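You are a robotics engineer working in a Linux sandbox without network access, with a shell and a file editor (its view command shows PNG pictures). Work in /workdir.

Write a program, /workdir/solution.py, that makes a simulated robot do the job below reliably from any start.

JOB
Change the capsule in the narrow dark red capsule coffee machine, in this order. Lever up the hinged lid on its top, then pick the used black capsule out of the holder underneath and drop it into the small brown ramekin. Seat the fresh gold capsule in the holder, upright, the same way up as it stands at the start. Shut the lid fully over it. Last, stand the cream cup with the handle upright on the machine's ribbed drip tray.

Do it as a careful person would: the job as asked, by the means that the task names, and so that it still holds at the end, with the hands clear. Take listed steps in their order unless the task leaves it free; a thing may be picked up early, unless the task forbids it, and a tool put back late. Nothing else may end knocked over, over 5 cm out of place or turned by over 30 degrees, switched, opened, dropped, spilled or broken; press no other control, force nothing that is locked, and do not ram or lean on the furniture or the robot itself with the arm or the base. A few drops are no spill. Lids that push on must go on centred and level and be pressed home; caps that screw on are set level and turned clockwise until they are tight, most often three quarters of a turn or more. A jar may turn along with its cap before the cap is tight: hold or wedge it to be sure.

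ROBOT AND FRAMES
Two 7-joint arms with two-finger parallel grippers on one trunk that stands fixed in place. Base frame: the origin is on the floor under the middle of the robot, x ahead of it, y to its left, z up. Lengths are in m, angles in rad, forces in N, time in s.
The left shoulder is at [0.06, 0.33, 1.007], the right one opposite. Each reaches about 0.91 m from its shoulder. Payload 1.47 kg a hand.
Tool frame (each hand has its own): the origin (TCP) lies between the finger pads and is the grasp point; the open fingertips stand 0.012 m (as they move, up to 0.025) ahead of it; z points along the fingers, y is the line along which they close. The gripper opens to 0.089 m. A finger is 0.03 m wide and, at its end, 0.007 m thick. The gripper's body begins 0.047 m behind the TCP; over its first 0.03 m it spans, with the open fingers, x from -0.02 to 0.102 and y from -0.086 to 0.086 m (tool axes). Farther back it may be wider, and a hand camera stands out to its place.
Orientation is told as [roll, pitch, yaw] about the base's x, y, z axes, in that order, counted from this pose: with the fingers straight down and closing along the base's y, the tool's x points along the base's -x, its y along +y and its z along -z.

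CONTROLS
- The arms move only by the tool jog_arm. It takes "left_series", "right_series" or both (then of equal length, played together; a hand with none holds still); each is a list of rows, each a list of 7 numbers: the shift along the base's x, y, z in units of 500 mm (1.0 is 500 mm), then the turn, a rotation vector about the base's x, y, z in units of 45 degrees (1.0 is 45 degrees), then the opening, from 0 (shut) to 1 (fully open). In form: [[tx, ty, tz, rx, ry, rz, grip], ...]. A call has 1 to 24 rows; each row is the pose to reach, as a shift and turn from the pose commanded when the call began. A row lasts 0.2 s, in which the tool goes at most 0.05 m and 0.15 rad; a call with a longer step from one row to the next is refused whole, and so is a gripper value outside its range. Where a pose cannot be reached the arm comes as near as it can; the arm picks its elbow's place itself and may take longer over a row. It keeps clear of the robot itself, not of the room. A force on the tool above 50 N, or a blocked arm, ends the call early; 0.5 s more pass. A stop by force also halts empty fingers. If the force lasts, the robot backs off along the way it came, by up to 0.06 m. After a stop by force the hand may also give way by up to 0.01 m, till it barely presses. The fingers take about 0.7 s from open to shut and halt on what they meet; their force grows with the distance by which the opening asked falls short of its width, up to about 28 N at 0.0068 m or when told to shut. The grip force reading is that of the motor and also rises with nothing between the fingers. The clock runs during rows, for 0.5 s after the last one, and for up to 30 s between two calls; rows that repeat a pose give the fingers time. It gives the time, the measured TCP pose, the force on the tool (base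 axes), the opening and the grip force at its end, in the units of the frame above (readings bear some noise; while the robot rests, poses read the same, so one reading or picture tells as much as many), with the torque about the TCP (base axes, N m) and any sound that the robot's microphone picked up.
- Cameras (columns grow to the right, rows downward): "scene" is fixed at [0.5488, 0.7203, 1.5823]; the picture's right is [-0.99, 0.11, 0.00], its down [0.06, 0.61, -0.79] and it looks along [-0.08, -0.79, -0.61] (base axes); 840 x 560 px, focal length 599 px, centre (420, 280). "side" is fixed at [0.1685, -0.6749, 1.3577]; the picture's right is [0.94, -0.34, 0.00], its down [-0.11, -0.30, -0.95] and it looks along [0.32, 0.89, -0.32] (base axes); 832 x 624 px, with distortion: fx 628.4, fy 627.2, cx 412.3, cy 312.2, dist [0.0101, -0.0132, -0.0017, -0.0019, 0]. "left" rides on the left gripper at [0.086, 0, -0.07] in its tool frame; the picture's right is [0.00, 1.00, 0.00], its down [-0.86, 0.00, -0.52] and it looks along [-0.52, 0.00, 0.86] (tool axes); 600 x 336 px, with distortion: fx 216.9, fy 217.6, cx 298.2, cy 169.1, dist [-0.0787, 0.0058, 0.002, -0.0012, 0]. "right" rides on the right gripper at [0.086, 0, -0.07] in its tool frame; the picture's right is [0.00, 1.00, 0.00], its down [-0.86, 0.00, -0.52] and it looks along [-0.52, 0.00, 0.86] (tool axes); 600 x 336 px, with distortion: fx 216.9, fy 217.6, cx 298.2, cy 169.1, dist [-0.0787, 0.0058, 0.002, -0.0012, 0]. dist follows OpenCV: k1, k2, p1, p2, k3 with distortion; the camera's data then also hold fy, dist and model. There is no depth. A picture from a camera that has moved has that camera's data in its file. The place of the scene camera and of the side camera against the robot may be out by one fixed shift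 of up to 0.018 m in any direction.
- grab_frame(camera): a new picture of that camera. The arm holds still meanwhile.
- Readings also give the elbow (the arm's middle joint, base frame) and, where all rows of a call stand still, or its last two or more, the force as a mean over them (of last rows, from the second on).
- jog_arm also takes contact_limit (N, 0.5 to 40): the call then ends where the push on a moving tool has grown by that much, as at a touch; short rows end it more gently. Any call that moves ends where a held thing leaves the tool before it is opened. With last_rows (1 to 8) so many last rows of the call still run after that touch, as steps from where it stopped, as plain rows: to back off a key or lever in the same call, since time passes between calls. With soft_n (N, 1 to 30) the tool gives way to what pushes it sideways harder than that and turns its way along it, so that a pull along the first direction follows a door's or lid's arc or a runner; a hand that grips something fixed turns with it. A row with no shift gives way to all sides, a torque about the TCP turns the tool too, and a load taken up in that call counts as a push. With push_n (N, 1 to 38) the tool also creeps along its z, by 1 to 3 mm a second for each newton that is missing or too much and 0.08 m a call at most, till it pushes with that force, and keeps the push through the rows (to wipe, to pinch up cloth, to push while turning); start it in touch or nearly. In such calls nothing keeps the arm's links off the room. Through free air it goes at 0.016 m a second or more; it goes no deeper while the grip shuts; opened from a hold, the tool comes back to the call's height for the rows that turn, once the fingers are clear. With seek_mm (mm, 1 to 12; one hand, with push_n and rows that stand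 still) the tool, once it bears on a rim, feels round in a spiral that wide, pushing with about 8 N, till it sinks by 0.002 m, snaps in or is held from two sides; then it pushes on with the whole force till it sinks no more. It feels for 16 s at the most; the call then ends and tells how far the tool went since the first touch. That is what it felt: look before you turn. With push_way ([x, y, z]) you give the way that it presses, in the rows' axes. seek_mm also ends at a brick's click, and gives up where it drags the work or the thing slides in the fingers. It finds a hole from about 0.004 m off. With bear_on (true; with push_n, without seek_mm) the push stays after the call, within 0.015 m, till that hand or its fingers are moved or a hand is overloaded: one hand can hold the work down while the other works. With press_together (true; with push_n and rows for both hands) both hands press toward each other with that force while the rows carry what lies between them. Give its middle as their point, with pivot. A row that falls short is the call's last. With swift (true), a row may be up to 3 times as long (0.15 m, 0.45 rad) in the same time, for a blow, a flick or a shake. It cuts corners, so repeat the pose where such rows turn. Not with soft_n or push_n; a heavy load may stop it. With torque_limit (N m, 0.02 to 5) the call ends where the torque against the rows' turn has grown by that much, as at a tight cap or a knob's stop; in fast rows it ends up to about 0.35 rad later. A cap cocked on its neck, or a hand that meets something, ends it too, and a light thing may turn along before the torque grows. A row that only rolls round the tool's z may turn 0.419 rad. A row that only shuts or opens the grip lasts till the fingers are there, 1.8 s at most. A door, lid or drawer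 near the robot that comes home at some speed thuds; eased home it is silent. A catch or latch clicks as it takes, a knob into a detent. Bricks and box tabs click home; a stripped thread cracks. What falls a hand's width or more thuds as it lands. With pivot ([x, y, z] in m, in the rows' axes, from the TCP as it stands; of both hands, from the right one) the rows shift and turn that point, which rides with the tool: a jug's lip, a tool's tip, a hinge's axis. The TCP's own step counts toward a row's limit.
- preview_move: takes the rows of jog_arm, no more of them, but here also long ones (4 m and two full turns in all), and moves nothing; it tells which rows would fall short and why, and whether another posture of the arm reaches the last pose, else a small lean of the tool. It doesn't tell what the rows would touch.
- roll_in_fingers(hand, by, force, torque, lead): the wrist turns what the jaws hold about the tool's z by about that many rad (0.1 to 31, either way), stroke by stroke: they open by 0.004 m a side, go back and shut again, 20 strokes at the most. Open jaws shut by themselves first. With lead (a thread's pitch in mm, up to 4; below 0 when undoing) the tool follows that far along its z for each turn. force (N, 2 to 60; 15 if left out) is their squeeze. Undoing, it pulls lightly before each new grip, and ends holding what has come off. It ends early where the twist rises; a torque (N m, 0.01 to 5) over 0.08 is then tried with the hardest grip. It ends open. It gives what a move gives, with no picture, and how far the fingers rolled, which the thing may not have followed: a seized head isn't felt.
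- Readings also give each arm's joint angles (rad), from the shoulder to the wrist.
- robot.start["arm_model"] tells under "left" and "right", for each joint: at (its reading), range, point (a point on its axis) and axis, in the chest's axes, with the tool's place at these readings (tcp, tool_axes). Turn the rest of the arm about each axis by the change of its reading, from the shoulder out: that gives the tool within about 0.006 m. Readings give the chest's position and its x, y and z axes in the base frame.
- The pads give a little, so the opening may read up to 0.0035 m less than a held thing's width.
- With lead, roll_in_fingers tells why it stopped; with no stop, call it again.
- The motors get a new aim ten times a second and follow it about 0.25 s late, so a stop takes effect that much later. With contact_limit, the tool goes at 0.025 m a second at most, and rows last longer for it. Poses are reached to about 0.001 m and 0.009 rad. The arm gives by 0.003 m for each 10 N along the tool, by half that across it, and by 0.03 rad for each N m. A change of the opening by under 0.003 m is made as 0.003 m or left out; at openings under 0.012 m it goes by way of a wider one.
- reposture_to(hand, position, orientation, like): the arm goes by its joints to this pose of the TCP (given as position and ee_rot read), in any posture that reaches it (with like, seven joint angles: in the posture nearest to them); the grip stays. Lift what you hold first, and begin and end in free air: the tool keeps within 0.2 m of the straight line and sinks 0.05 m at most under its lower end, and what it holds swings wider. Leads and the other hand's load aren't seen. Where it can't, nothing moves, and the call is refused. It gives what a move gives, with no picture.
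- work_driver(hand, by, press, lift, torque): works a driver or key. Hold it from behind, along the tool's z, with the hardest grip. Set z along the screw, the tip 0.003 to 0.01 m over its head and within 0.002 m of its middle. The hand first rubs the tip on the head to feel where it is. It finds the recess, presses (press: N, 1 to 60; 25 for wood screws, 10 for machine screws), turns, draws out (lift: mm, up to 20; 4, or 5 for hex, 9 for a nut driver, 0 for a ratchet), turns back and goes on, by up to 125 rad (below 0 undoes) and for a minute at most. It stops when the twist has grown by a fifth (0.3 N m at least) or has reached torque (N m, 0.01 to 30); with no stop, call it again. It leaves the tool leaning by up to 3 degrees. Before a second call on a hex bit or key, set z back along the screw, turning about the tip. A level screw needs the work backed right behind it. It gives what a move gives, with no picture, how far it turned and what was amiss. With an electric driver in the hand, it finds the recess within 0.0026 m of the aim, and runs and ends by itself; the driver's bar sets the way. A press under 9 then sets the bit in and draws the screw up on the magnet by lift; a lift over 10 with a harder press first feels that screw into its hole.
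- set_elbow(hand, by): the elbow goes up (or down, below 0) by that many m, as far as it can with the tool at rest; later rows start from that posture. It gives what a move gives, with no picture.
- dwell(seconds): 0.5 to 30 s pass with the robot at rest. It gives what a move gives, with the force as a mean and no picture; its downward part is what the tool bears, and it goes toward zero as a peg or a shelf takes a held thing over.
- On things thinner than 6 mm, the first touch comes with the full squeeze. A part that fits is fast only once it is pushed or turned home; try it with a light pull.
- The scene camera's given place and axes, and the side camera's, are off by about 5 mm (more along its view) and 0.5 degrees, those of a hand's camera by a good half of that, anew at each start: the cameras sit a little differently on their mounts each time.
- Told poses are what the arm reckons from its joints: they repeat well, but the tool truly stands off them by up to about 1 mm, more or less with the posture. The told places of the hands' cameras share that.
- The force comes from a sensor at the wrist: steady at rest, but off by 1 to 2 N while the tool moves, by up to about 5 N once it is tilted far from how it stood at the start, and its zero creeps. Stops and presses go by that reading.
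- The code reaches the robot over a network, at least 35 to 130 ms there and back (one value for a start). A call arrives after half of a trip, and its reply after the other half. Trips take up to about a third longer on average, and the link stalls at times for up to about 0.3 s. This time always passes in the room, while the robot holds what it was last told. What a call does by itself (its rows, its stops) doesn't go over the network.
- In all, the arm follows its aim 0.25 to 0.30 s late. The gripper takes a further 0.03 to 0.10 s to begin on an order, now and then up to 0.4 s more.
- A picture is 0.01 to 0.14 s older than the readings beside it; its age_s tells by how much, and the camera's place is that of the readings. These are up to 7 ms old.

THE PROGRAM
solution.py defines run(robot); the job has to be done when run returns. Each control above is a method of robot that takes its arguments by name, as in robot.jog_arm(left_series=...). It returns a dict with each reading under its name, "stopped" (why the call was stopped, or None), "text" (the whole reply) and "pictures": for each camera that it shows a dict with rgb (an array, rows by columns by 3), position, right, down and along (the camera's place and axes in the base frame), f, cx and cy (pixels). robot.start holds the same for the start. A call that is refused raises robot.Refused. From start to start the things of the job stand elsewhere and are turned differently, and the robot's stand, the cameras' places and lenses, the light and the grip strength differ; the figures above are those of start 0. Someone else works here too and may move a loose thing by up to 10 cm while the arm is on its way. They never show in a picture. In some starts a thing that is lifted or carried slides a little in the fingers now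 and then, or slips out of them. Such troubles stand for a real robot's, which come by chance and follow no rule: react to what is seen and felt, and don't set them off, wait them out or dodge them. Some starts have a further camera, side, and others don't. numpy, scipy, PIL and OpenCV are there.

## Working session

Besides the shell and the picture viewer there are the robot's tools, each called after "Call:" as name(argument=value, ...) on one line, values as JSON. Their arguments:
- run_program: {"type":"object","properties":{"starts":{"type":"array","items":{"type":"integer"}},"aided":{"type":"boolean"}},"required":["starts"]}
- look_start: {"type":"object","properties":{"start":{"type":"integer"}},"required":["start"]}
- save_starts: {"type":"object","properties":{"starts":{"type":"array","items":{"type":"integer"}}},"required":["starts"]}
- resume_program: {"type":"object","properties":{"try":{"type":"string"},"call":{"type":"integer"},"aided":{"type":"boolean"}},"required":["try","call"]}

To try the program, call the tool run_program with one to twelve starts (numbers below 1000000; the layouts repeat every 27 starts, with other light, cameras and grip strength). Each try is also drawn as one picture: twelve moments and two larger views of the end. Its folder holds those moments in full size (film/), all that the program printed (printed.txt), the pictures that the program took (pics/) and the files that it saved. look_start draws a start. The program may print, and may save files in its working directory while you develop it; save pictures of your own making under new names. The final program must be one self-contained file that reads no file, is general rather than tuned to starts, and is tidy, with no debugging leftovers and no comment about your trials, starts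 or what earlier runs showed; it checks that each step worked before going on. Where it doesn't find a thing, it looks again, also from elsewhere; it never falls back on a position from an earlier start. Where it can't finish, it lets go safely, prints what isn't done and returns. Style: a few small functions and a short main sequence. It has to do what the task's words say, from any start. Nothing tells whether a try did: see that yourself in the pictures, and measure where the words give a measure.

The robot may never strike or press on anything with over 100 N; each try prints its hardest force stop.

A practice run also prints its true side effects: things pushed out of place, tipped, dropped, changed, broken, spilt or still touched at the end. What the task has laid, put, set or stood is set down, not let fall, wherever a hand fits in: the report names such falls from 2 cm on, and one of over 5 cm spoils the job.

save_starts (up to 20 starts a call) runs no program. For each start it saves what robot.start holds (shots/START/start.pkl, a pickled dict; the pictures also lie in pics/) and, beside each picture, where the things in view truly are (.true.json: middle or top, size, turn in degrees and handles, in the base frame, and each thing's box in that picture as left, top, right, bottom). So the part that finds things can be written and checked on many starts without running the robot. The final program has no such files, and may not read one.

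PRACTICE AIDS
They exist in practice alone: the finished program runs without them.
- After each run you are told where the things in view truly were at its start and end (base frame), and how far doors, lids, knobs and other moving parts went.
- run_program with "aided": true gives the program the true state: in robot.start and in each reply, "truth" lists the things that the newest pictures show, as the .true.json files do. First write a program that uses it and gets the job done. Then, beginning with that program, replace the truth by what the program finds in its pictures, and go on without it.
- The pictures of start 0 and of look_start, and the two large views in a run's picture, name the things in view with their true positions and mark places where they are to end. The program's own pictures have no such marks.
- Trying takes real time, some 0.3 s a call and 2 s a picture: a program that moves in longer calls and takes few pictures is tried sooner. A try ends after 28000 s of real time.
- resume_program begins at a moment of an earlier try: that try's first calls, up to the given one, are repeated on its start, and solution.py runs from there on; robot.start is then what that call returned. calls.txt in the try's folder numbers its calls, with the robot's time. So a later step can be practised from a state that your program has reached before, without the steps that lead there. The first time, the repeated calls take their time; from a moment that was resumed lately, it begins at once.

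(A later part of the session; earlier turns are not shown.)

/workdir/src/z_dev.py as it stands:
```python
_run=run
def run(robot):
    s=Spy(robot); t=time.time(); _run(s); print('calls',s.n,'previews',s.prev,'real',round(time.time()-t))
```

```bash
cd /workdir && cat mk.sh && cat src/a_base.py && cat src/b_room.py
```

```text
cd /workdir/src; case $1 in stub) cat a_base.py b_room.py c_stub.py d_steps.py z_dev.py;; esac > ../solution.py; cd ..; python3 -m py_compile solution.py
"""Changes the capsule in the coffee machine and stands the cup on its drip tray.

Lengths are in m and angles in degrees. The machine's frame has its origin under the middle of
the capsule holder, u toward the wall and v to the left; heights count from the floor.
A pose is a vector: the TCP's x, y, z, then the angles that `axes` takes.
"""
from itertools import product

import cv2
import numpy as np
from scipy.optimize import least_squares
from scipy.spatial.distance import cdist
from scipy.spatial.transform import Rotation

COUNTER, TRAY, HOLDER_FLOOR, HOLDER_TOP = .86, .88, 1.065, 1.08
HINGE, BAR = np.array([.043, 0, 1.092]), np.array([-.113, 0, .006])
LID_OPEN = 80
RAMEKIN_RADIUS, RAMEKIN_HEIGHT = .041, .042
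CUP_RADIUS, CUP_HEIGHT, HANDLE_REACH = .0475, .077, .085
FULL_GAP, FINGERTIP = .089, .025
UP = np.array([0., 0, 1])


class Stuck(Exception):
    """A step cannot be done."""


# ---------------------------------------------------------------- poses and arms

def toward(yaw):
    return np.array([np.cos(np.radians(yaw)), np.sin(np.radians(yaw)), 0])


def wrap(angle):
    return (angle + 180) % 360 - 180


def pose(point, yaw, tilt, roll=0, lean=0, slew=0):
    return np.r_[point, yaw, tilt, roll, lean, slew]


def axes(p):
    """Tool axes: fingers tilted toward yaw, leant sideways, rolled, and slewed about the closing line."""
    yaw, tilt, roll, lean, slew = p[3:]
    return (Rotation.from_euler('ZXY', [yaw, lean, 180 - tilt], degrees=True)
            * Rotation.from_euler('ZY', [roll, slew], degrees=True)).as_matrix()


def shifted(p, by):
    return np.r_[p[:3] + by, p[3:]]


def backed(p, by):
    return shifted(p, -by * axes(p)[:, 2])


def between(path, step, turn):
    """The poses along a path after its first, at most step and turn apart."""
    poses = []
    for a, b in zip(path, path[1:]):
        change = b - a
        count = int(max(np.linalg.norm(change[:3]) / step, np.abs(change[3:]).sum() / turn)) + 1
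        poses += [a + change * (k + 1) / count for k in range(count)]
    return poses


class Arm:
    def __init__(self, robot, side):
        self.robot, self.side, self.sign = robot, side, 1 if side == 'left' else -1
        self.shoulder = np.array([.06, .33 * self.sign, 1.007])
        self.rest = pose([.33, .28 * self.sign, 1.25], 15 * self.sign, 0)
        self.rest_joints = [.55 + .18 * self.sign, -.5, -.2 - .1 * self.sign, 1.64, -.1, 2., -2.55]
        self.read(robot.start)
        self.pose, self.aim = pose(self.place, 0, 0), self.axes
        self.opening, self.clicked = FULL_GAP, False

    def read(self, reply):
        self.place = np.array(reply[self.side + '_position'])
        self.axes = Rotation.from_euler('xyz', reply[self.side + '_ee_rot']).as_matrix() * [-1, 1, -1]
        self.gap = reply[self.side + '_finger_gap']
        self.force = np.array(reply[self.side + '_ft_force'])
        self.joints = np.array(reply[self.side + '_joint angles'])

    def measured_pose(self, planned):
        """Where the tool is, told in angles near to those of the nearest planned pose."""
        def misfit(angles):
            return Rotation.from_matrix(axes(np.r_[0, 0, 0, angles]) @ self.axes.T).as_rotvec(degrees=True)

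        angles = min((p[3:] for p in planned), key=lambda a: np.linalg.norm(misfit(a)))
        if np.linalg.norm(misfit(angles)) > 1:
            angles = least_squares(lambda a: np.r_[misfit(a), .02 * (a - angles)], angles).x
        return np.r_[self.place, angles]

    def bearing(self, point):
        """The direction in which a point lies from the shoulder."""
        return np.degrees(np.arctan2(*(point[:3] - self.shoulder)[1::-1]))

    def row(self, p):
        turn = Rotation.from_matrix(axes(p) @ self.aim.T).as_rotvec(degrees=True)
        return np.r_[(p[:3] - self.pose[:3]) / .5, turn / 45, self.opening / FULL_GAP].tolist()

    def spans(self, p):
        """Whether the wrist is neither too near to the shoulder nor too far from it."""
        return .25 < np.linalg.norm(backed(p, .247)[:3] - self.shoulder) < .69

    def reaches(self, path):
        """Whether the arm can follow a path from where it is."""
        if not all(map(self.spans, path)):
            return False
        path = path if len(path) < 12 else [*path[:2], *path[2:-1:len(path) // 8], path[-1]]
        rows = [self.row(p) for p in between([self.pose, *path], .3, 60)]
        return f'{self.side} hand would fall short' not in self.robot.preview_move(**{self.side + '_series': rows[-24:]})

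    def move(self, *path, step=.04, loaded=False, **options):
        """Follows a path in rows of at most this step; returns why it ended early, or None."""
        poses = between([self.pose, *path], step, min(7.5, step * 400))
        while poses:
            part, poses = poses[:20], poses[20:]
            reply = self.robot.jog_arm(**{self.side + '_series': [self.row(p) for p in part]}, **options)
            self.read(reply)
            self.clicked |= 'heard: click' in reply['text']
            self.pose, self.aim = part[-1], axes(part[-1])
            if reply['stopped'] or not loaded and np.linalg.norm(self.place - self.pose[:3]) > .005:
                self.pose = self.measured_pose(part)
                self.aim = self.axes
                return reply['stopped'] or 'fell short'
        return None

    def go(self, *path, **options):
        """Follows a path through free air."""
        trouble = self.move(*path, **options)
        if trouble == 'fell short':
            trouble = self.move(path[-1], **options)
        if trouble:
            raise Stuck(f'the {self.side} arm was stopped on its way ({trouble})')

    def unwind(self):
        """Goes to the resting place by the joints, which undoes a twisted posture."""
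        self.read(self.robot.reposture_to(hand=self.side, position=self.rest[:3].tolist(), like=self.rest_joints,
                                          orientation=[0, 0, float(np.radians(self.rest[3]))]))
        self.pose, self.aim = self.rest, axes(self.rest)

    def touch(self, target, force):
        """Creeps toward a pose; tells whether the hand met something."""
        return self.move(target, step=.004, contact_limit=force) is not None

    def fingers(self, opening):
        self.opening = opening
        self.move(self.pose, loaded=True)
        return self.gap


# ---------------------------------------------------------------- the room and the way through it

def box_points(x0, x1, y, z0, z1):
    return list(product(*(np.linspace(a, b, int((b - a) / .03) + 2) for a, b in ((x0, x1), (-y, y), (z0, z1)))))


# In tool axes: fingers, knuckles, body, motor box, camera and wrist.
HAND = np.array([point for box in (
    (-.015, .015, .025, -.02, .02), (-.018, .018, .048, -.07, -.03), (-.033, .033, .045, -.17, -.08),
    (-.057, -.035, .02, -.13, -.09), (.076, .106, .022, -.1, -.073), (-.04, .04, .04, -.29, -.17),
) for point in box_points(*box)])

# In the machine's frame: counter, tray, body, head, spout, handle, and the strips along the wall
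# on both sides, where other appliances stand.
FIXED = np.array([
    [(-.32, -2, 0), (.4, 2, COUNTER)], [(-.071, -.06, 0), (.05, .06, TRAY)], [(.04, -.06, 0), (.3, .06, 1.09)],
    [(-.044, -.048, 1.025), (.05, .048, 1.11)], [(-.014, -.014, 1.01), (.014, .014, 1.03)],
    [(-.074, -.035, 1.09), (0, .035, 1.105)],
    [(-.055, -2, 0), (.4, -.215, 1.2)], [(-.02, .19, 0), (.4, 2, 1.3)]])


class Room:
    """The two arms and where the things were last seen."""

    def __init__(self, robot):
        self.robot = robot
        self.left, self.right = Arm(robot, 'left'), Arm(robot, 'right')
        self.origin = self.yaw = None
        self.ramekin = self.cup = self.handle = None
        self.lid = 0

    def at(self, u, v, z):
        return self.origin + u * toward(self.yaw) + v * toward(self.yaw + 90) + z * UP

    def local(self, points):
        return (points - self.origin) @ np.array([toward(self.yaw), toward(self.yaw + 90), UP]).T

    def arms_by_distance(self, point):
        return sorted((self.left, self.right), key=lambda arm: np.linalg.norm(arm.shoulder - point))

    def clearance(self, points, ignore=''):
        """The least distance from the points to the furniture, the cup and the ramekin."""
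        local = self.local(points)[:, None]
        least = np.linalg.norm(local - np.clip(local, FIXED[:, 0], FIXED[:, 1]), axis=2).min()
        posts = []
        if self.ramekin is not None and ignore != 'ramekin':
            posts += [(self.ramekin, RAMEKIN_RADIUS, RAMEKIN_HEIGHT)]
        if self.cup is not None and ignore != 'cup':
            posts += [(self.cup, CUP_RADIUS, CUP_HEIGHT), (self.cup + .065 * toward(self.handle), .02, CUP_HEIGHT)]
        for foot, radius, height in posts:
            beside = np.linalg.norm((points - foot)[:, :2], axis=1) - radius
            above = points[:, 2] - foot[2] - height
            least = min(least, np.hypot(beside.clip(0), above.clip(0)).min())
        return least

    def hand_clear(self, *poses, margin=.008, ignore='', fingers=False):
        """Whether the hand keeps off everything at these poses; the fingers only count if asked."""
        points = HAND if fingers else HAND[HAND[:, 2] < -.025]
        return all(self.clearance(p[:3] + points @ axes(p).T, ignore) > margin for p in poses)


def hands_apart(one, other):
    a, b = (p[:3] + HAND @ axes(p).T for p in (one, other))
    return cdist(a, b).min()


def first_reached(arm, paths):
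    """The first of the paths that the arm can follow from where it is, or None."""
    return next((path for path in paths if arm.reaches(path)), None)


def withdraw(room, arm):
    """Brings a hand that is free of the work to its resting place."""
    u, v, z = room.local(arm.pose[:3])
    front = np.r_[room.at(min(u, -.15), v, z if u > -.15 else max(z, 1.02)), arm.pose[3:]]
    arm.move(front)
    if arm.reaches([arm.rest]):
        arm.move(arm.rest)
    else:
        arm.move(np.r_[arm.rest[:2] + .3 * (front[:2] - arm.rest[:2]), max(z, 1.15), front[3:]])
    if np.abs(arm.joints - arm.rest_joints).max() > .8 or np.linalg.norm(arm.place - arm.rest[:3]) > .01:
        arm.unwind()
```

```bash
cd /workdir && cat src/c_stub.py && cat src/d_steps.py && cat src/z_dev.py
```

```text
# ---- dev stubs
import pickle,sys,time
np.set_printoptions(precision=4,suppress=True,linewidth=200)
class Spy:
    def __init__(s,robot):
        s.r=robot; s.start=robot.start; s.Refused=robot.Refused; s.n=0; s.T={}; s.log=open('log.txt','w'); s.k=0; s.prev=0; s.last={}; s.see(robot.start,'start')
    def see(s,r,name):
        if r.get('truth'):
            names=[t['name'] for t in r['truth']]
            for i,t in enumerate(r['truth']):
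                n=t['name']
                if n=='coffee capsule':
                    old={k:np.array(s.T[k]['centre']) for k in('used','gold') if k in s.T}
                    if 'gold' not in old: n='gold'
                    elif names.count(n)==2:
                        o=[u for u in r['truth'] if u['name']==n and u is not t][0]; d=lambda x,k:np.linalg.norm(old[k]-x['centre']) if k in old else 0
                        n='gold' if min(d(t,'gold'),d(o,'used') if 'used' in old else 9)<=min(d(o,'gold'),d(t,'used') if 'used' in old else 9) else 'used'
                    else: n='used' if 'used' not in old and np.linalg.norm(old['gold']-t['centre'])>.15 else min(old,key=lambda k:np.linalg.norm(old[k]-t['centre']))
                s.T[n]=t
    def __getattr__(s,name):
        def call(**kw):
            r=getattr(s.r,name)(**kw); s.n+=1; s.see(r,name)
            f=sys._getframe(1); who=[]
            while f and f.f_code.co_name!='run': who.append(f.f_code.co_name); f=f.f_back
            who='<'.join([w for w in who if w not in('move','<genexpr>','reaches','shot','go','first_reached')][:2])
            if name=='preview_move':
                s.prev+=1; print(s.n,'preview',who,[str(v)[:150] for k,v in r.items() if 'short' in k],file=s.log,flush=True); return r
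            h='left' if 'left_series' in kw or kw.get('camera',kw.get('hand'))=='left' else 'right'
            now={k[-6:]:(f"{np.round(t.get('centre',t.get('top')),3).tolist()}/{t.get('tilt','')}/{t.get('yaw','')}" if 'now' not in t else f"{t['now']}") for k,t in s.T.items() if k in('used','gold','ramekin','breakfast cup','capsule holder','capsule machine lid','capsule dish')}
            tr=' '.join(k+v for k,v in now.items() if s.last.get(k)!=v).replace(', ',','); s.last=now
            if name=='grab_frame': print(s.n,'pic',kw['camera'],who,tr,file=s.log,flush=True); return r
            print(s.n,f"{r['t']:.1f}",name[:3],h[0],who,np.array(r[h+'_position']),'F',np.round(r[h+'_ft_force'],1),'o',round(np.linalg.norm(r[('left' if h=='right' else 'right')+'_ft_force'])),'g',r[h+'_finger_gap'],'q',np.round(r[h+'_joint angles'],1),str(r['stopped'] or '').replace('stopped in row','STOP').replace('the force on the tool changed by as much as was asked','touch').split('; the comm')[0][:150],[l[:80] for l in r['text'].split('\n') if l.startswith('heard')] or '',tr,file=s.log,flush=True)
            return r
        return call
def shot(room,cam,tag):
    R=room.robot; r=R.grab_frame(camera=cam); p=dict(r['pictures'][cam]); R.k+=1
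    p['png']=cv2.imencode('.png',p.pop('rgb'))[1]; p['T']=dict(R.T); p['reply']={k:v for k,v in r.items() if k not in('pictures','truth')}; p['cam']=cam
    pickle.dump(p,open(f'p{R.k:02d}_{tag}_{cam}.pkl','wb'))
def note(room,arm,tag): shot(room,arm.side,tag)
def set_machine(room):
    t=room.robot.T['capsule holder']; room.origin=np.array(t['top'])*[1,1,0]; room.yaw=t['yaw']+90
def set_things(room):
    T=room.robot.T; room.ramekin=np.r_[T['ramekin']['centre'][:2],COUNTER]; t=T['breakfast cup']; room.handle=t['yaw']; room.cup=np.r_[t['centre'][:2],t['foot_top_z'][0]]-.0185*toward(t['yaw'])
def find_machine(room): set_machine(room)
def find_machine_closely(room,arm):
    arm.go(pose(room.at(-.17,0,1.13),room.yaw,30)); shot(room,arm.side,'machine'); set_machine(room)
def find_holder(room,arm): shot(room,arm.side,'holder'); set_machine(room)
def find_loose_things(room):
    for c in ('scene','left','right'): shot(room,c,'things')
    set_things(room)
def find_ramekin(room,arm): shot(room,arm.side,'ramekin'); set_things(room)
def find_cup(room,arm): shot(room,arm.side,'cup'); set_things(room)
def find_fresh_capsule(room,arm):
    shot(room,arm.side if arm else 'scene','gold'); t=room.robot.T['gold']
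    if t['tilt']>20: raise Stuck(f"gold lies {t['centre']} {t['tilt']}")
    return np.r_[t['centre'][:2],t['foot_top_z'][0]]
# ---------------------------------------------------------------- the lid

def bar_pose(room, arm, angle):
    """The pinch on the lid's bar, with the wrist slewed toward the arm's own side."""
    bar = HINGE + Rotation.from_euler('y', angle, degrees=True).apply(BAR)
    return backed(pose(room.at(*bar), room.yaw, 93 - .51 * angle, -90 * arm.sign, slew=25), .012)


def bar_arc(room, arm, start, end):
    return [bar_pose(room, arm, angle) for angle in np.linspace(start, end, int(abs(end - start) / 8) + 2)]


def pinch_bar(room, arm):
    grasp = bar_pose(room, arm, room.lid)
    arm.opening = .032
    arm.go(backed(grasp, .09), backed(grasp, .035))
    arm.go(grasp, step=.01, contact_limit=5)
    if not .005 < arm.fingers(0) < .016:
        raise Stuck('the fingers missed the bar of the lid')


def release_bar(room, arm):
    arm.fingers(.032)
    arm.go(backed(arm.pose, .07), step=.02)


def hold_down(room, arm, lifter):
    """Bears on a front corner of the drip tray, as the machine is lighter than its catch is stiff."""
    tip = room.at(-.055, .04 * arm.sign, TRAY)
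    angles = [*product((28, 22, 35), (40, 30, 50), (15, 45, 75)), *product((55, 50), (10, 25, 40), (90, 120))]
    presses = [backed(pose(tip, room.yaw - arm.sign * yaw, tilt, -arm.sign * roll), FINGERTIP + .004)
               for tilt, yaw, roll in angles]
    path = first_reached(arm, ([shifted(p, .1 * UP - .09 * toward(p[3])), shifted(p, .025 * UP), p] for p in presses
                               if room.hand_clear(p, margin=.005) and hands_apart(p, bar_pose(room, lifter, 0)) > .015))
    if path is None:
        raise Stuck('no way to hold the machine down')
    arm.opening = 0
    arm.go(*path[:2])
    if not arm.touch(shifted(path[2], -.015 * UP), 4):
        raise Stuck('the drip tray was not felt')
    arm.move(*[arm.pose] * 10, loaded=True, push_n=28, push_way=[0, 0, -1], bear_on=True)
    return path[0]


def release_catch(room, arm):
    """Pulls the pinched bar up until the lid follows; a lower elbow lets the arm pull harder."""
    shut, pinch = arm.place[2], arm.pose
    for _ in range(3):
        for _ in range(14):
            pull = .005 * UP + .0003 * arm.force * [1, 1, 0]
            stopped = arm.move(shifted(arm.pose, pull), loaded=True)
            if arm.place[2] > shut + .014 and arm.gap > .004:
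                room.lid = np.degrees(np.arcsin((arm.place[2] - shut) / -BAR[0]))
                return
            if stopped or arm.force[2] < -45 or arm.gap < .004:
                break
        arm.move(pinch, step=.01, loaded=True)
        room.robot.set_elbow(hand=arm.side, by=-.025)
    raise Stuck('the catch of the lid does not give')


def open_lid(room):
    lifter, holder = room.arms_by_distance(room.origin)
    find_loose_things(room)
    find_machine_closely(room, lifter)
    withdraw(room, lifter)
    way_back = hold_down(room, holder, lifter)
    pinch_bar(room, lifter)
    release_catch(room, lifter)
    lifter.move(*bar_arc(room, lifter, room.lid + 3, LID_OPEN), step=.015, loaded=True)
    room.lid = LID_OPEN
    release_bar(room, lifter)
    holder.move(shifted(holder.pose, .04 * UP), step=.008)
    holder.go(way_back)
    withdraw(room, holder)


def shut_lid(room):
    arm = room.arms_by_distance(room.origin)[0]
    pinch_bar(room, arm)
    arm.move(*bar_arc(room, arm, room.lid, 8), step=.012, loaded=True)
    arm.clicked = False
    for angle in range(4, -22, -2):
        if arm.move(bar_pose(room, arm, angle), loaded=True) or arm.clicked:
            break
    room.lid = 0
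    arm.move(bar_pose(room, arm, 0), step=.01, loaded=True)
    release_bar(room, arm)
    withdraw(room, arm)
    if not arm.clicked:
        raise Stuck('the catch of the lid did not click')


# ---------------------------------------------------------------- the capsules

CAPSULE_TILT, CAPSULE_GAP, CAPSULE_BELOW = 30, .04, .042


def over(foot, yaw, height, back=0):
    """The pose over a capsule's foot in which it is held, raised by height."""
    return pose(foot + (CAPSULE_BELOW + height) * UP - (back + .0015) * toward(yaw), yaw, CAPSULE_TILT)


def holds_capsule(arm):
    return .015 < arm.gap < .04


def take_used_capsule(room, arm):
    arm.opening = FULL_GAP
    arm.go(over(room.at(0, 0, HOLDER_FLOOR), room.yaw, .068, .03))
    find_holder(room, arm)
    seat = room.at(0, 0, HOLDER_FLOOR)
    arm.opening = CAPSULE_GAP
    arm.go(over(seat, room.yaw, .02))
    note(room, arm, 'hover')
    arm.touch(over(seat, room.yaw, -.006), 2)
    arm.go(shifted(arm.pose, .001 * UP))
    arm.fingers(0)
    if not holds_capsule(arm):
        raise Stuck('the fingers missed the used capsule')
    arm.go(over(seat, room.yaw, .012), over(seat, room.yaw, .028), over(seat, room.yaw, .028, .095), step=.025)


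def low_way(room, arm, start, end):
    """The stops of the lowest straight way between two poses on which a held capsule touches nothing."""
    for height in np.arange(.93, 1.06, .008):
        stops = [np.r_[p[:2], height, p[3:]] for p in (start, end)]
        way = between([stops[0], *stops], .03, 15)
        if room.hand_clear(*way, margin=.012) and room.clearance(np.array(way)[:, :3] - .02 * UP) > .03:
            return stops
    return None


def drop_paths(room, arm):
    """Ways to bring a held capsule into the ramekin, the lowest first."""
    bearing = arm.bearing(room.ramekin)
    yaws = sorted(np.arange(-15, 91, 15) * arm.sign + bearing, key=lambda yaw: abs(yaw - room.yaw))
    for height, tilt, yaw in product((.024, .036, .048), (20, 30, 10, 40, 50), yaws):
        drop = backed(pose(room.ramekin + (height + .015) * UP, yaw, tilt), .022)
        drop = shifted(drop, -axes(drop)[:, 0] * .013)
        if not room.hand_clear(drop, ignore='ramekin'):
            continue
        u, v, _ = room.local(drop[:3])
        gate = np.r_[room.at(min(u, -.1), v, 0), drop[3:]]
        way = low_way(room, arm, arm.pose, gate)
        if way:
            yield [*way, np.r_[drop[:2], way[1][2], drop[3:]], drop]


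def drop_in_ramekin(room, arm):
    for _ in range(4):
        path = first_reached(arm, drop_paths(room, arm))
        if path is None:
            raise Stuck('the ramekin is out of reach')
        planned = room.ramekin
        arm.go(*path[:-1])
        find_ramekin(room, arm)
        if np.linalg.norm(room.ramekin - planned) < .01:
            break
        arm.go(path[1])
    _, gate, above, drop = [shifted(p, room.ramekin - planned) for p in path]
    arm.go(above)
    arm.touch(drop, 2)
    arm.fingers(.036)
    arm.go(shifted(above, .03 * UP), step=.02)
    note(room, arm, 'dropped')
    arm.go(shifted(gate, .05 * UP))


def remove_used_capsule(room):
    arm = room.arms_by_distance(room.origin)[0]
    if room.robot.T.get('used',{'centre':[0,0,2]})['centre'][2]<1.05:
        find_loose_things(room); print('used fell', room.robot.T['used']['centre'], room.robot.T['used']['tilt']); return
    take_used_capsule(room, arm)
    drop_in_ramekin(room, arm)


def take_fresh_capsule(room, arm):
    foot = find_fresh_capsule(room, None)
    arm.opening = FULL_GAP
    for _ in range(4):
        yaws = sorted(np.arange(0, 91, 10) * arm.sign + arm.bearing(foot), key=lambda yaw: abs(yaw - room.yaw))
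        path = first_reached(arm, ([over(foot, yaw, .068, .03), over(foot, yaw, 0)]
                                   for yaw in yaws if room.hand_clear(over(foot, yaw, 0))))
        if path is None:
            raise Stuck('the fresh capsule is out of reach')
        arm.go(path[0])
        planned, foot = foot, find_fresh_capsule(room, arm)
        if np.linalg.norm(foot - planned) < .015:
            break
    yaw = path[0][3]
    arm.opening = CAPSULE_GAP
    arm.go(over(foot, yaw, .02))
    if np.linalg.norm(find_fresh_capsule(room, arm) - foot) > .004:
        raise Stuck('the fresh capsule has moved')
    arm.touch(over(foot, yaw, -.001), 2)
    arm.fingers(0)


def seat_fresh_capsule(room):
    arm = room.arms_by_distance(room.origin)[0]
    take_fresh_capsule(room, arm)
    if not holds_capsule(arm):
        raise Stuck('the fresh capsule is not in the fingers')
    seat = room.at(0, 0, HOLDER_FLOOR)
    front = over(seat, room.yaw, .03, .095)
    arm.go(shifted(arm.pose, .01 * UP), *low_way(room, arm, arm.pose, front), front, over(seat, room.yaw, .03))
    note(room, arm, 'seat1')
    arm.touch(over(seat, room.yaw, -.006), 2)
    arm.fingers(.03)
    arm.go(over(seat, room.yaw, .02), step=.01)
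    arm.opening = FULL_GAP
    arm.go(over(seat, room.yaw, .068, .03))
    note(room, arm, 'seated')


# ---------------------------------------------------------------- the cup

def rim_pose(foot, yaw, tilt, side):
    """The pinch on the cup's rim, on the left (side 1) or right (side -1) of the approach."""
    point = foot + .045 * toward(yaw + 90 * side) + (CUP_HEIGHT - .002) * UP - .01 * np.sin(np.radians(tilt)) * toward(yaw)
    return pose(point, yaw, tilt, lean=-7 * side)


def cup_points(foot):
    return np.array([foot + radius * toward(angle) + z * UP for angle in range(0, 360, 30)
                     for radius, z in ((.025, .008), (.04, .025), (CUP_RADIUS, .045), (CUP_RADIUS, CUP_HEIGHT))])


def handle_points(foot, handle):
    return np.array([foot + reach * toward(handle) + z * UP for reach, z in ((.06, .025), (HANDLE_REACH, .045), (.08, .068))])


def cup_routes(room, foot, goal, gates):
    """Routes for the cup's foot, by one of the gates and if need be round the ramekin, the lowest first."""
    detours = [[]] + [[room.ramekin + .115 * toward(angle)] for angle in range(0, 360, 45)]
    for lift, detour, gate in product(COUNTER + np.array([.015, .035, .055]), detours, gates):
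        stops = [np.r_[stop[:2], max(lift, stop[2] + .012)] for stop in (foot, *detour, gate)] + [goal + .012 * UP]
        route = np.array(between([stops[0], *stops], .025, 1))
        local = room.local(route)
        if local[1:, 0].min() > min(-.255, local[0, 0]) - .001 and all(room.clearance(cup_points(point), 'cup') > .01 for point in route[3:]):
            yield route


def cup_ways(room, cup, goal, gates, yaws, tilt, side):
    """Paths for the hand that carry a cup (foot, handle direction) to the goal."""
    foot, handle = cup
    ends = [(start, end) for start, end in yaws
            if abs(wrap(handle - start - 90 * side)) > 48
            and room.hand_clear(rim_pose(foot, start, tilt, side), rim_pose(goal, end, tilt, side), ignore='cup')
            and room.clearance(handle_points(goal, handle + end - start), 'cup') > .007]
    for route in cup_routes(room, foot, goal, gates) if ends else ():
        for start, end in ends:
            turning = np.linspace(start, end, max(2, len(route) - 4))
            yaws = np.r_[turning, [end] * 4][:len(route)]
            hands = [rim_pose(point, yaw, tilt, side) for point, yaw in zip(route, yaws)]
            if room.hand_clear(*hands, ignore='cup') and all(
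                    room.clearance(handle_points(point, handle + yaw - start), 'cup') > .007
                    for point, yaw in zip(route[3:], yaws[3:])):
                grasp = rim_pose(foot, start, tilt, side)
                yield [shifted(grasp, .045 * UP), grasp, *hands, rim_pose(goal, end, tilt, side)]


def ways_to_tray(room, arm, cup):
    goal = room.at(-.023, 0, TRAY)
    gates = [goal - .11 * toward(room.yaw - arm.sign * angle) for angle in (35, 65, 0, 90)]
    pairs = sorted(product(range(-60, 41, 10), (25, 35, 15, 45)), key=lambda pair: abs(pair[0]) + abs(pair[1] - 25))
    yaws = [(room.yaw - arm.sign * start, room.yaw - arm.sign * end) for start, end in pairs]
    yaws = [(start, end) for start, end in yaws if arm.sign * (start - arm.bearing(cup[0])) > -15
            and arm.spans(rim_pose(cup[0], start, 50, -arm.sign))]
    return cup_ways(room, cup, goal, gates, yaws, 50, -arm.sign)


def ways_to_stage(room, arm):
    """Ways to stand the cup down where, and so turned that, it can be taken on to the tray."""
    spots = [room.at(u, arm.sign * v, COUNTER) for u, v in product((-.19, -.15, -.22), np.arange(0, .45, .05))]
    spots = [spot for spot in spots if np.linalg.norm((spot - arm.shoulder)[:2]) > .43]
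    turns = [wrap(room.yaw - arm.sign * angle - room.handle) for angle in (150, 195, 240)]
    for spot, turn in product(sorted(spots, key=lambda spot: np.linalg.norm(spot - room.cup)), sorted(turns, key=abs)):
        middles = arm.bearing(room.cup) + arm.sign * np.array([90, 110, 70, 130, 150])
        yaws = [(middle - turn / 2, middle + turn / 2) for middle in middles]
        for side in (1, -1):
            way = next(cup_ways(room, (room.cup, room.handle), spot, [spot], yaws, 0, side), None)
            if way and next(ways_to_tray(room, arm, (spot, room.handle + turn)), None):
                yield way


def view_cup(room, arm):
    for _ in range(3):
        planned = room.cup
        bearing = arm.bearing(planned)
        path = first_reached(arm, ([pose(planned + .2 * UP - .03 * toward(bearing), bearing + arm.sign * 15, tilt)] for tilt in (10, 0, 25, 40)))
        if path is None:
            raise Stuck('the cup is out of reach')
        arm.opening = FULL_GAP
        arm.go(*path)
        find_cup(room, arm)
        if np.linalg.norm(room.cup - planned) < .04:
            break


def carry_cup(room, arm, path):
    above, grasp, *carry, place = path
    arm.opening = .032
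    arm.go(shifted(above, .03 * UP), above)
    planned = room.cup
    find_cup(room, arm)
    if np.linalg.norm(room.cup - planned) > .006:
        raise Stuck('the cup has moved')
    arm.touch(grasp, 3)
    if not .003 < arm.fingers(0) < .02:
        raise Stuck('the fingers missed the rim of the cup')
    arm.go(*carry, step=.035)
    note(room, arm, 'cupheld')
    arm.touch(shifted(place, -.01 * UP), 3)
    arm.fingers(.026)


def serve_cup(room):
    find_loose_things(room)
    arm = room.arms_by_distance(room.cup)[0]
    for _ in range(3):
        view_cup(room, arm)
        path = first_reached(arm, ways_to_tray(room, arm, (room.cup, room.handle)))
        if path is not None:
            carry_cup(room, arm, path)
            arm.go(backed(arm.pose, .06), step=.015)
            withdraw(room, arm)
            note(room, arm, 'end')
            return
        path = first_reached(arm, ways_to_stage(room, arm))
        if path is None:
            raise Stuck('no way to carry the cup')
        carry_cup(room, arm, path)
        arm.go(backed(arm.pose, .08), step=.02)
        find_cup(room, arm)
    raise Stuck('the cup could not be brought to the tray')


def let_go(room):
    """Opens the hands and takes them out of the way."""
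    for arm in (room.left, room.right):
        if np.linalg.norm(arm.pose[:3] - arm.rest[:3]) > .01:
            arm.fingers(max(arm.opening, .036))
            arm.move(backed(arm.pose, .05), step=.015)
            withdraw(room, arm)


def run(robot):
    room = Room(robot)
    find_machine(room)
    for arm in (room.left, room.right):
        arm.go(arm.rest)
    for step in (open_lid, remove_used_capsule, seat_fresh_capsule, shut_lid, serve_cup):
        for attempt in range(3):
            try:
                step(room)
                break
            except Stuck as trouble:
                print(robot.n, step.__name__, str(trouble)[:150])
                try:
                    let_go(room)
                except Stuck as t:
                    print('let_go', t); return
        else:
            print('Not done:', step.__name__)
            return
_run=run
def run(robot):
    s=Spy(robot); t=time.time(); _run(s); print('calls',s.n,'previews',s.prev,'real',round(time.time()-t))
```

```bash
cd /workdir && cat geo.py mont.py lst.py; ls runs; ls runs/013_start7 runs/013_start7/pics | head -80
```

```text
import numpy as np,cv2
def proj(c,P):
    P=np.asarray(P,float).reshape(-1,3)-np.array(c['position'])
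    R=np.array([c['right'],c['down'],c['along']]); q=P@R.T
    x,y=q[:,0]/q[:,2],q[:,1]/q[:,2]
    if 'dist' in c:
        k1,k2,p1,p2,k3=c['dist']; r=x*x+y*y; g=1+k1*r+k2*r*r+k3*r**3
        x,y=x*g+2*p1*x*y+p2*(r+2*x*x),y*g+p1*(r+2*y*y)+2*p2*x*y
    return np.c_[c['f']*x+c['cx'],c.get('fy',c['f'])*y+c['cy']]
def ray(c,px):
    K=np.array([[c['f'],0,c['cx']],[0,c.get('fy',c['f']),c['cy']],[0,0,1]])
    n=cv2.undistortPointsIter(np.asarray(px,float).reshape(-1,1,2),K,np.array(c.get('dist',[0]*5),float),None,None,(3,30,1e-9)).reshape(-1,2)
    return np.c_[n,np.ones(len(n))]@np.array([c['right'],c['down'],c['along']])
def onplane(c,px,ax,val):
    d=ray(c,px);o=np.array(c['position']);return o+d*((val-o[ax])/d[:,ax])[:,None]
def ortho(c,o,ex,ey,w,h,res):
    "picture resampled on plane; o top-left"
    X,Y=np.meshgrid(np.arange(int(w/res))*res,np.arange(int(h/res))*res)
    P=np.array(o)+X[...,None]*np.array(ex)+Y[...,None]*np.array(ey)
    p=proj(c,P).reshape(*X.shape,2).astype(np.float32)
    return cv2.remap(c['rgb'],p[...,0],p[...,1],cv2.INTER_CUBIC)
def grid(im,res,x0,y0,sx=1,sy=-1,step=0.02):
    im=im.copy();h,w=im.shape[:2]
    ov=im.copy()
    for k in range(-200,200):
        x=int(round((k*step-x0)*sx/res)); y=int(round((k*step-y0)*sy/res))
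        if 0<=x<w: cv2.line(ov,(x,0),(x,h),(0,255,255),1); cv2.putText(im,f'{k*step*1000:.0f}',(x+1,12),0,.38,(255,255,0),1);cv2.putText(ov,f'{k*step*1000:.0f}',(x+1,12),0,.38,(255,255,0),1)
        if 0<=y<h: cv2.line(ov,(0,y),(w,y),(0,255,255),1); cv2.putText(im,f'{k*step*1000:.0f}',(1,y-1),0,.38,(255,255,0),1);cv2.putText(ov,f'{k*step*1000:.0f}',(1,y-1),0,.38,(255,255,0),1)
    return cv2.addWeighted(im,.7,ov,.3,0)
import pickle,cv2,numpy as np,sys
def mont(ims,cols,path,w=None):
    if w: ims=[cv2.resize(i,(w,int(w*ims[0].shape[0]/ims[0].shape[1])),interpolation=cv2.INTER_AREA if w<i.shape[1] else cv2.INTER_CUBIC) for i in ims]
    while len(ims)%cols: ims.append(np.zeros_like(ims[0]))
    cv2.imwrite(path,np.vstack([np.hstack(ims[i:i+cols]) for i in range(0,len(ims),cols)])[:,:,::-1])
def load(s): return pickle.load(open(f'/workdir/shots/{s}/start.pkl','rb'))
import json,pickle,glob,os,sys
import numpy as np
def truth(s):
    T={}
    for f in sorted(glob.glob(f'shots/{s}/pics/*.true.json')):
        for t in json.load(open(f))['things']:
            T.setdefault(t['name'],t)
    return T
if __name__=='__main__':
  for s in range(40):
    T=truth(s); d=pickle.load(open(f'shots/{s}/start.pkl','rb'))
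    print(s,list(d['pictures']),'chest',d['chest position'],'L',d['left_position'],'R',d['right_position'],'scene',d['pictures']['scene']['position'])
    for n,t in T.items():
        print('    ',n,{k:v for k,v in t.items() if k not in('name','box','moves','tilt','shut_open')})
003_start1
004_start1
005_start1
006_start1
007_start1
008_start1
009_start0
010_start0
011_start0
011_start16
012_start12
012_start16
012_start23
012_start5
012_start7
012_start8
013_start13
013_start15
013_start16
013_start19
013_start22
013_start25
013_start3
013_start4
013_start7
runs/013_start7:
calls.txt
film
film.png
log.txt
p01_things_scene.pkl
p02_things_left.pkl
p03_things_right.pkl
p04_machine_left.pkl
p05_holder_left.pkl
p06_hover_left.pkl
p07_ramekin_left.pkl
p08_dropped_left.pkl
p09_gold_scene.pkl
p10_gold_left.pkl
p11_gold_left.pkl
p12_seat1_left.pkl
p13_seated_left.pkl
p14_things_scene.pkl
p15_things_left.pkl
p16_things_right.pkl
p17_cup_right.pkl
p18_cup_right.pkl
p19_cupheld_right.pkl
p20_end_right.pkl
pics
printed.txt
solution.py

runs/013_start7/pics:
000_left.json
000_left.png
000_right.json
000_right.png
000_scene.json
000_scene.png
000_side.json
000_side.png
003_scene.json
003_scene.png
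004_left.json
004_left.png
005_right.json
005_right.png
007_left.json
007_left.png
042_left.json
042_left.png
045_left.json
045_left.png
053_left.json
053_left.png
059_left.json
059_left.png
062_scene.json
062_scene.png
065_left.json
065_left.png
067_left.json
067_left.png
073_left.json
073_left.png
079_left.json
079_left.png
106_scene.json
106_scene.png
107_left.json
107_left.png
108_right.json
108_right.png
111_right.json
111_right.png
114_right.json
114_right.png
120_right.json
120_right.png
129_right.json
129_right.png
```

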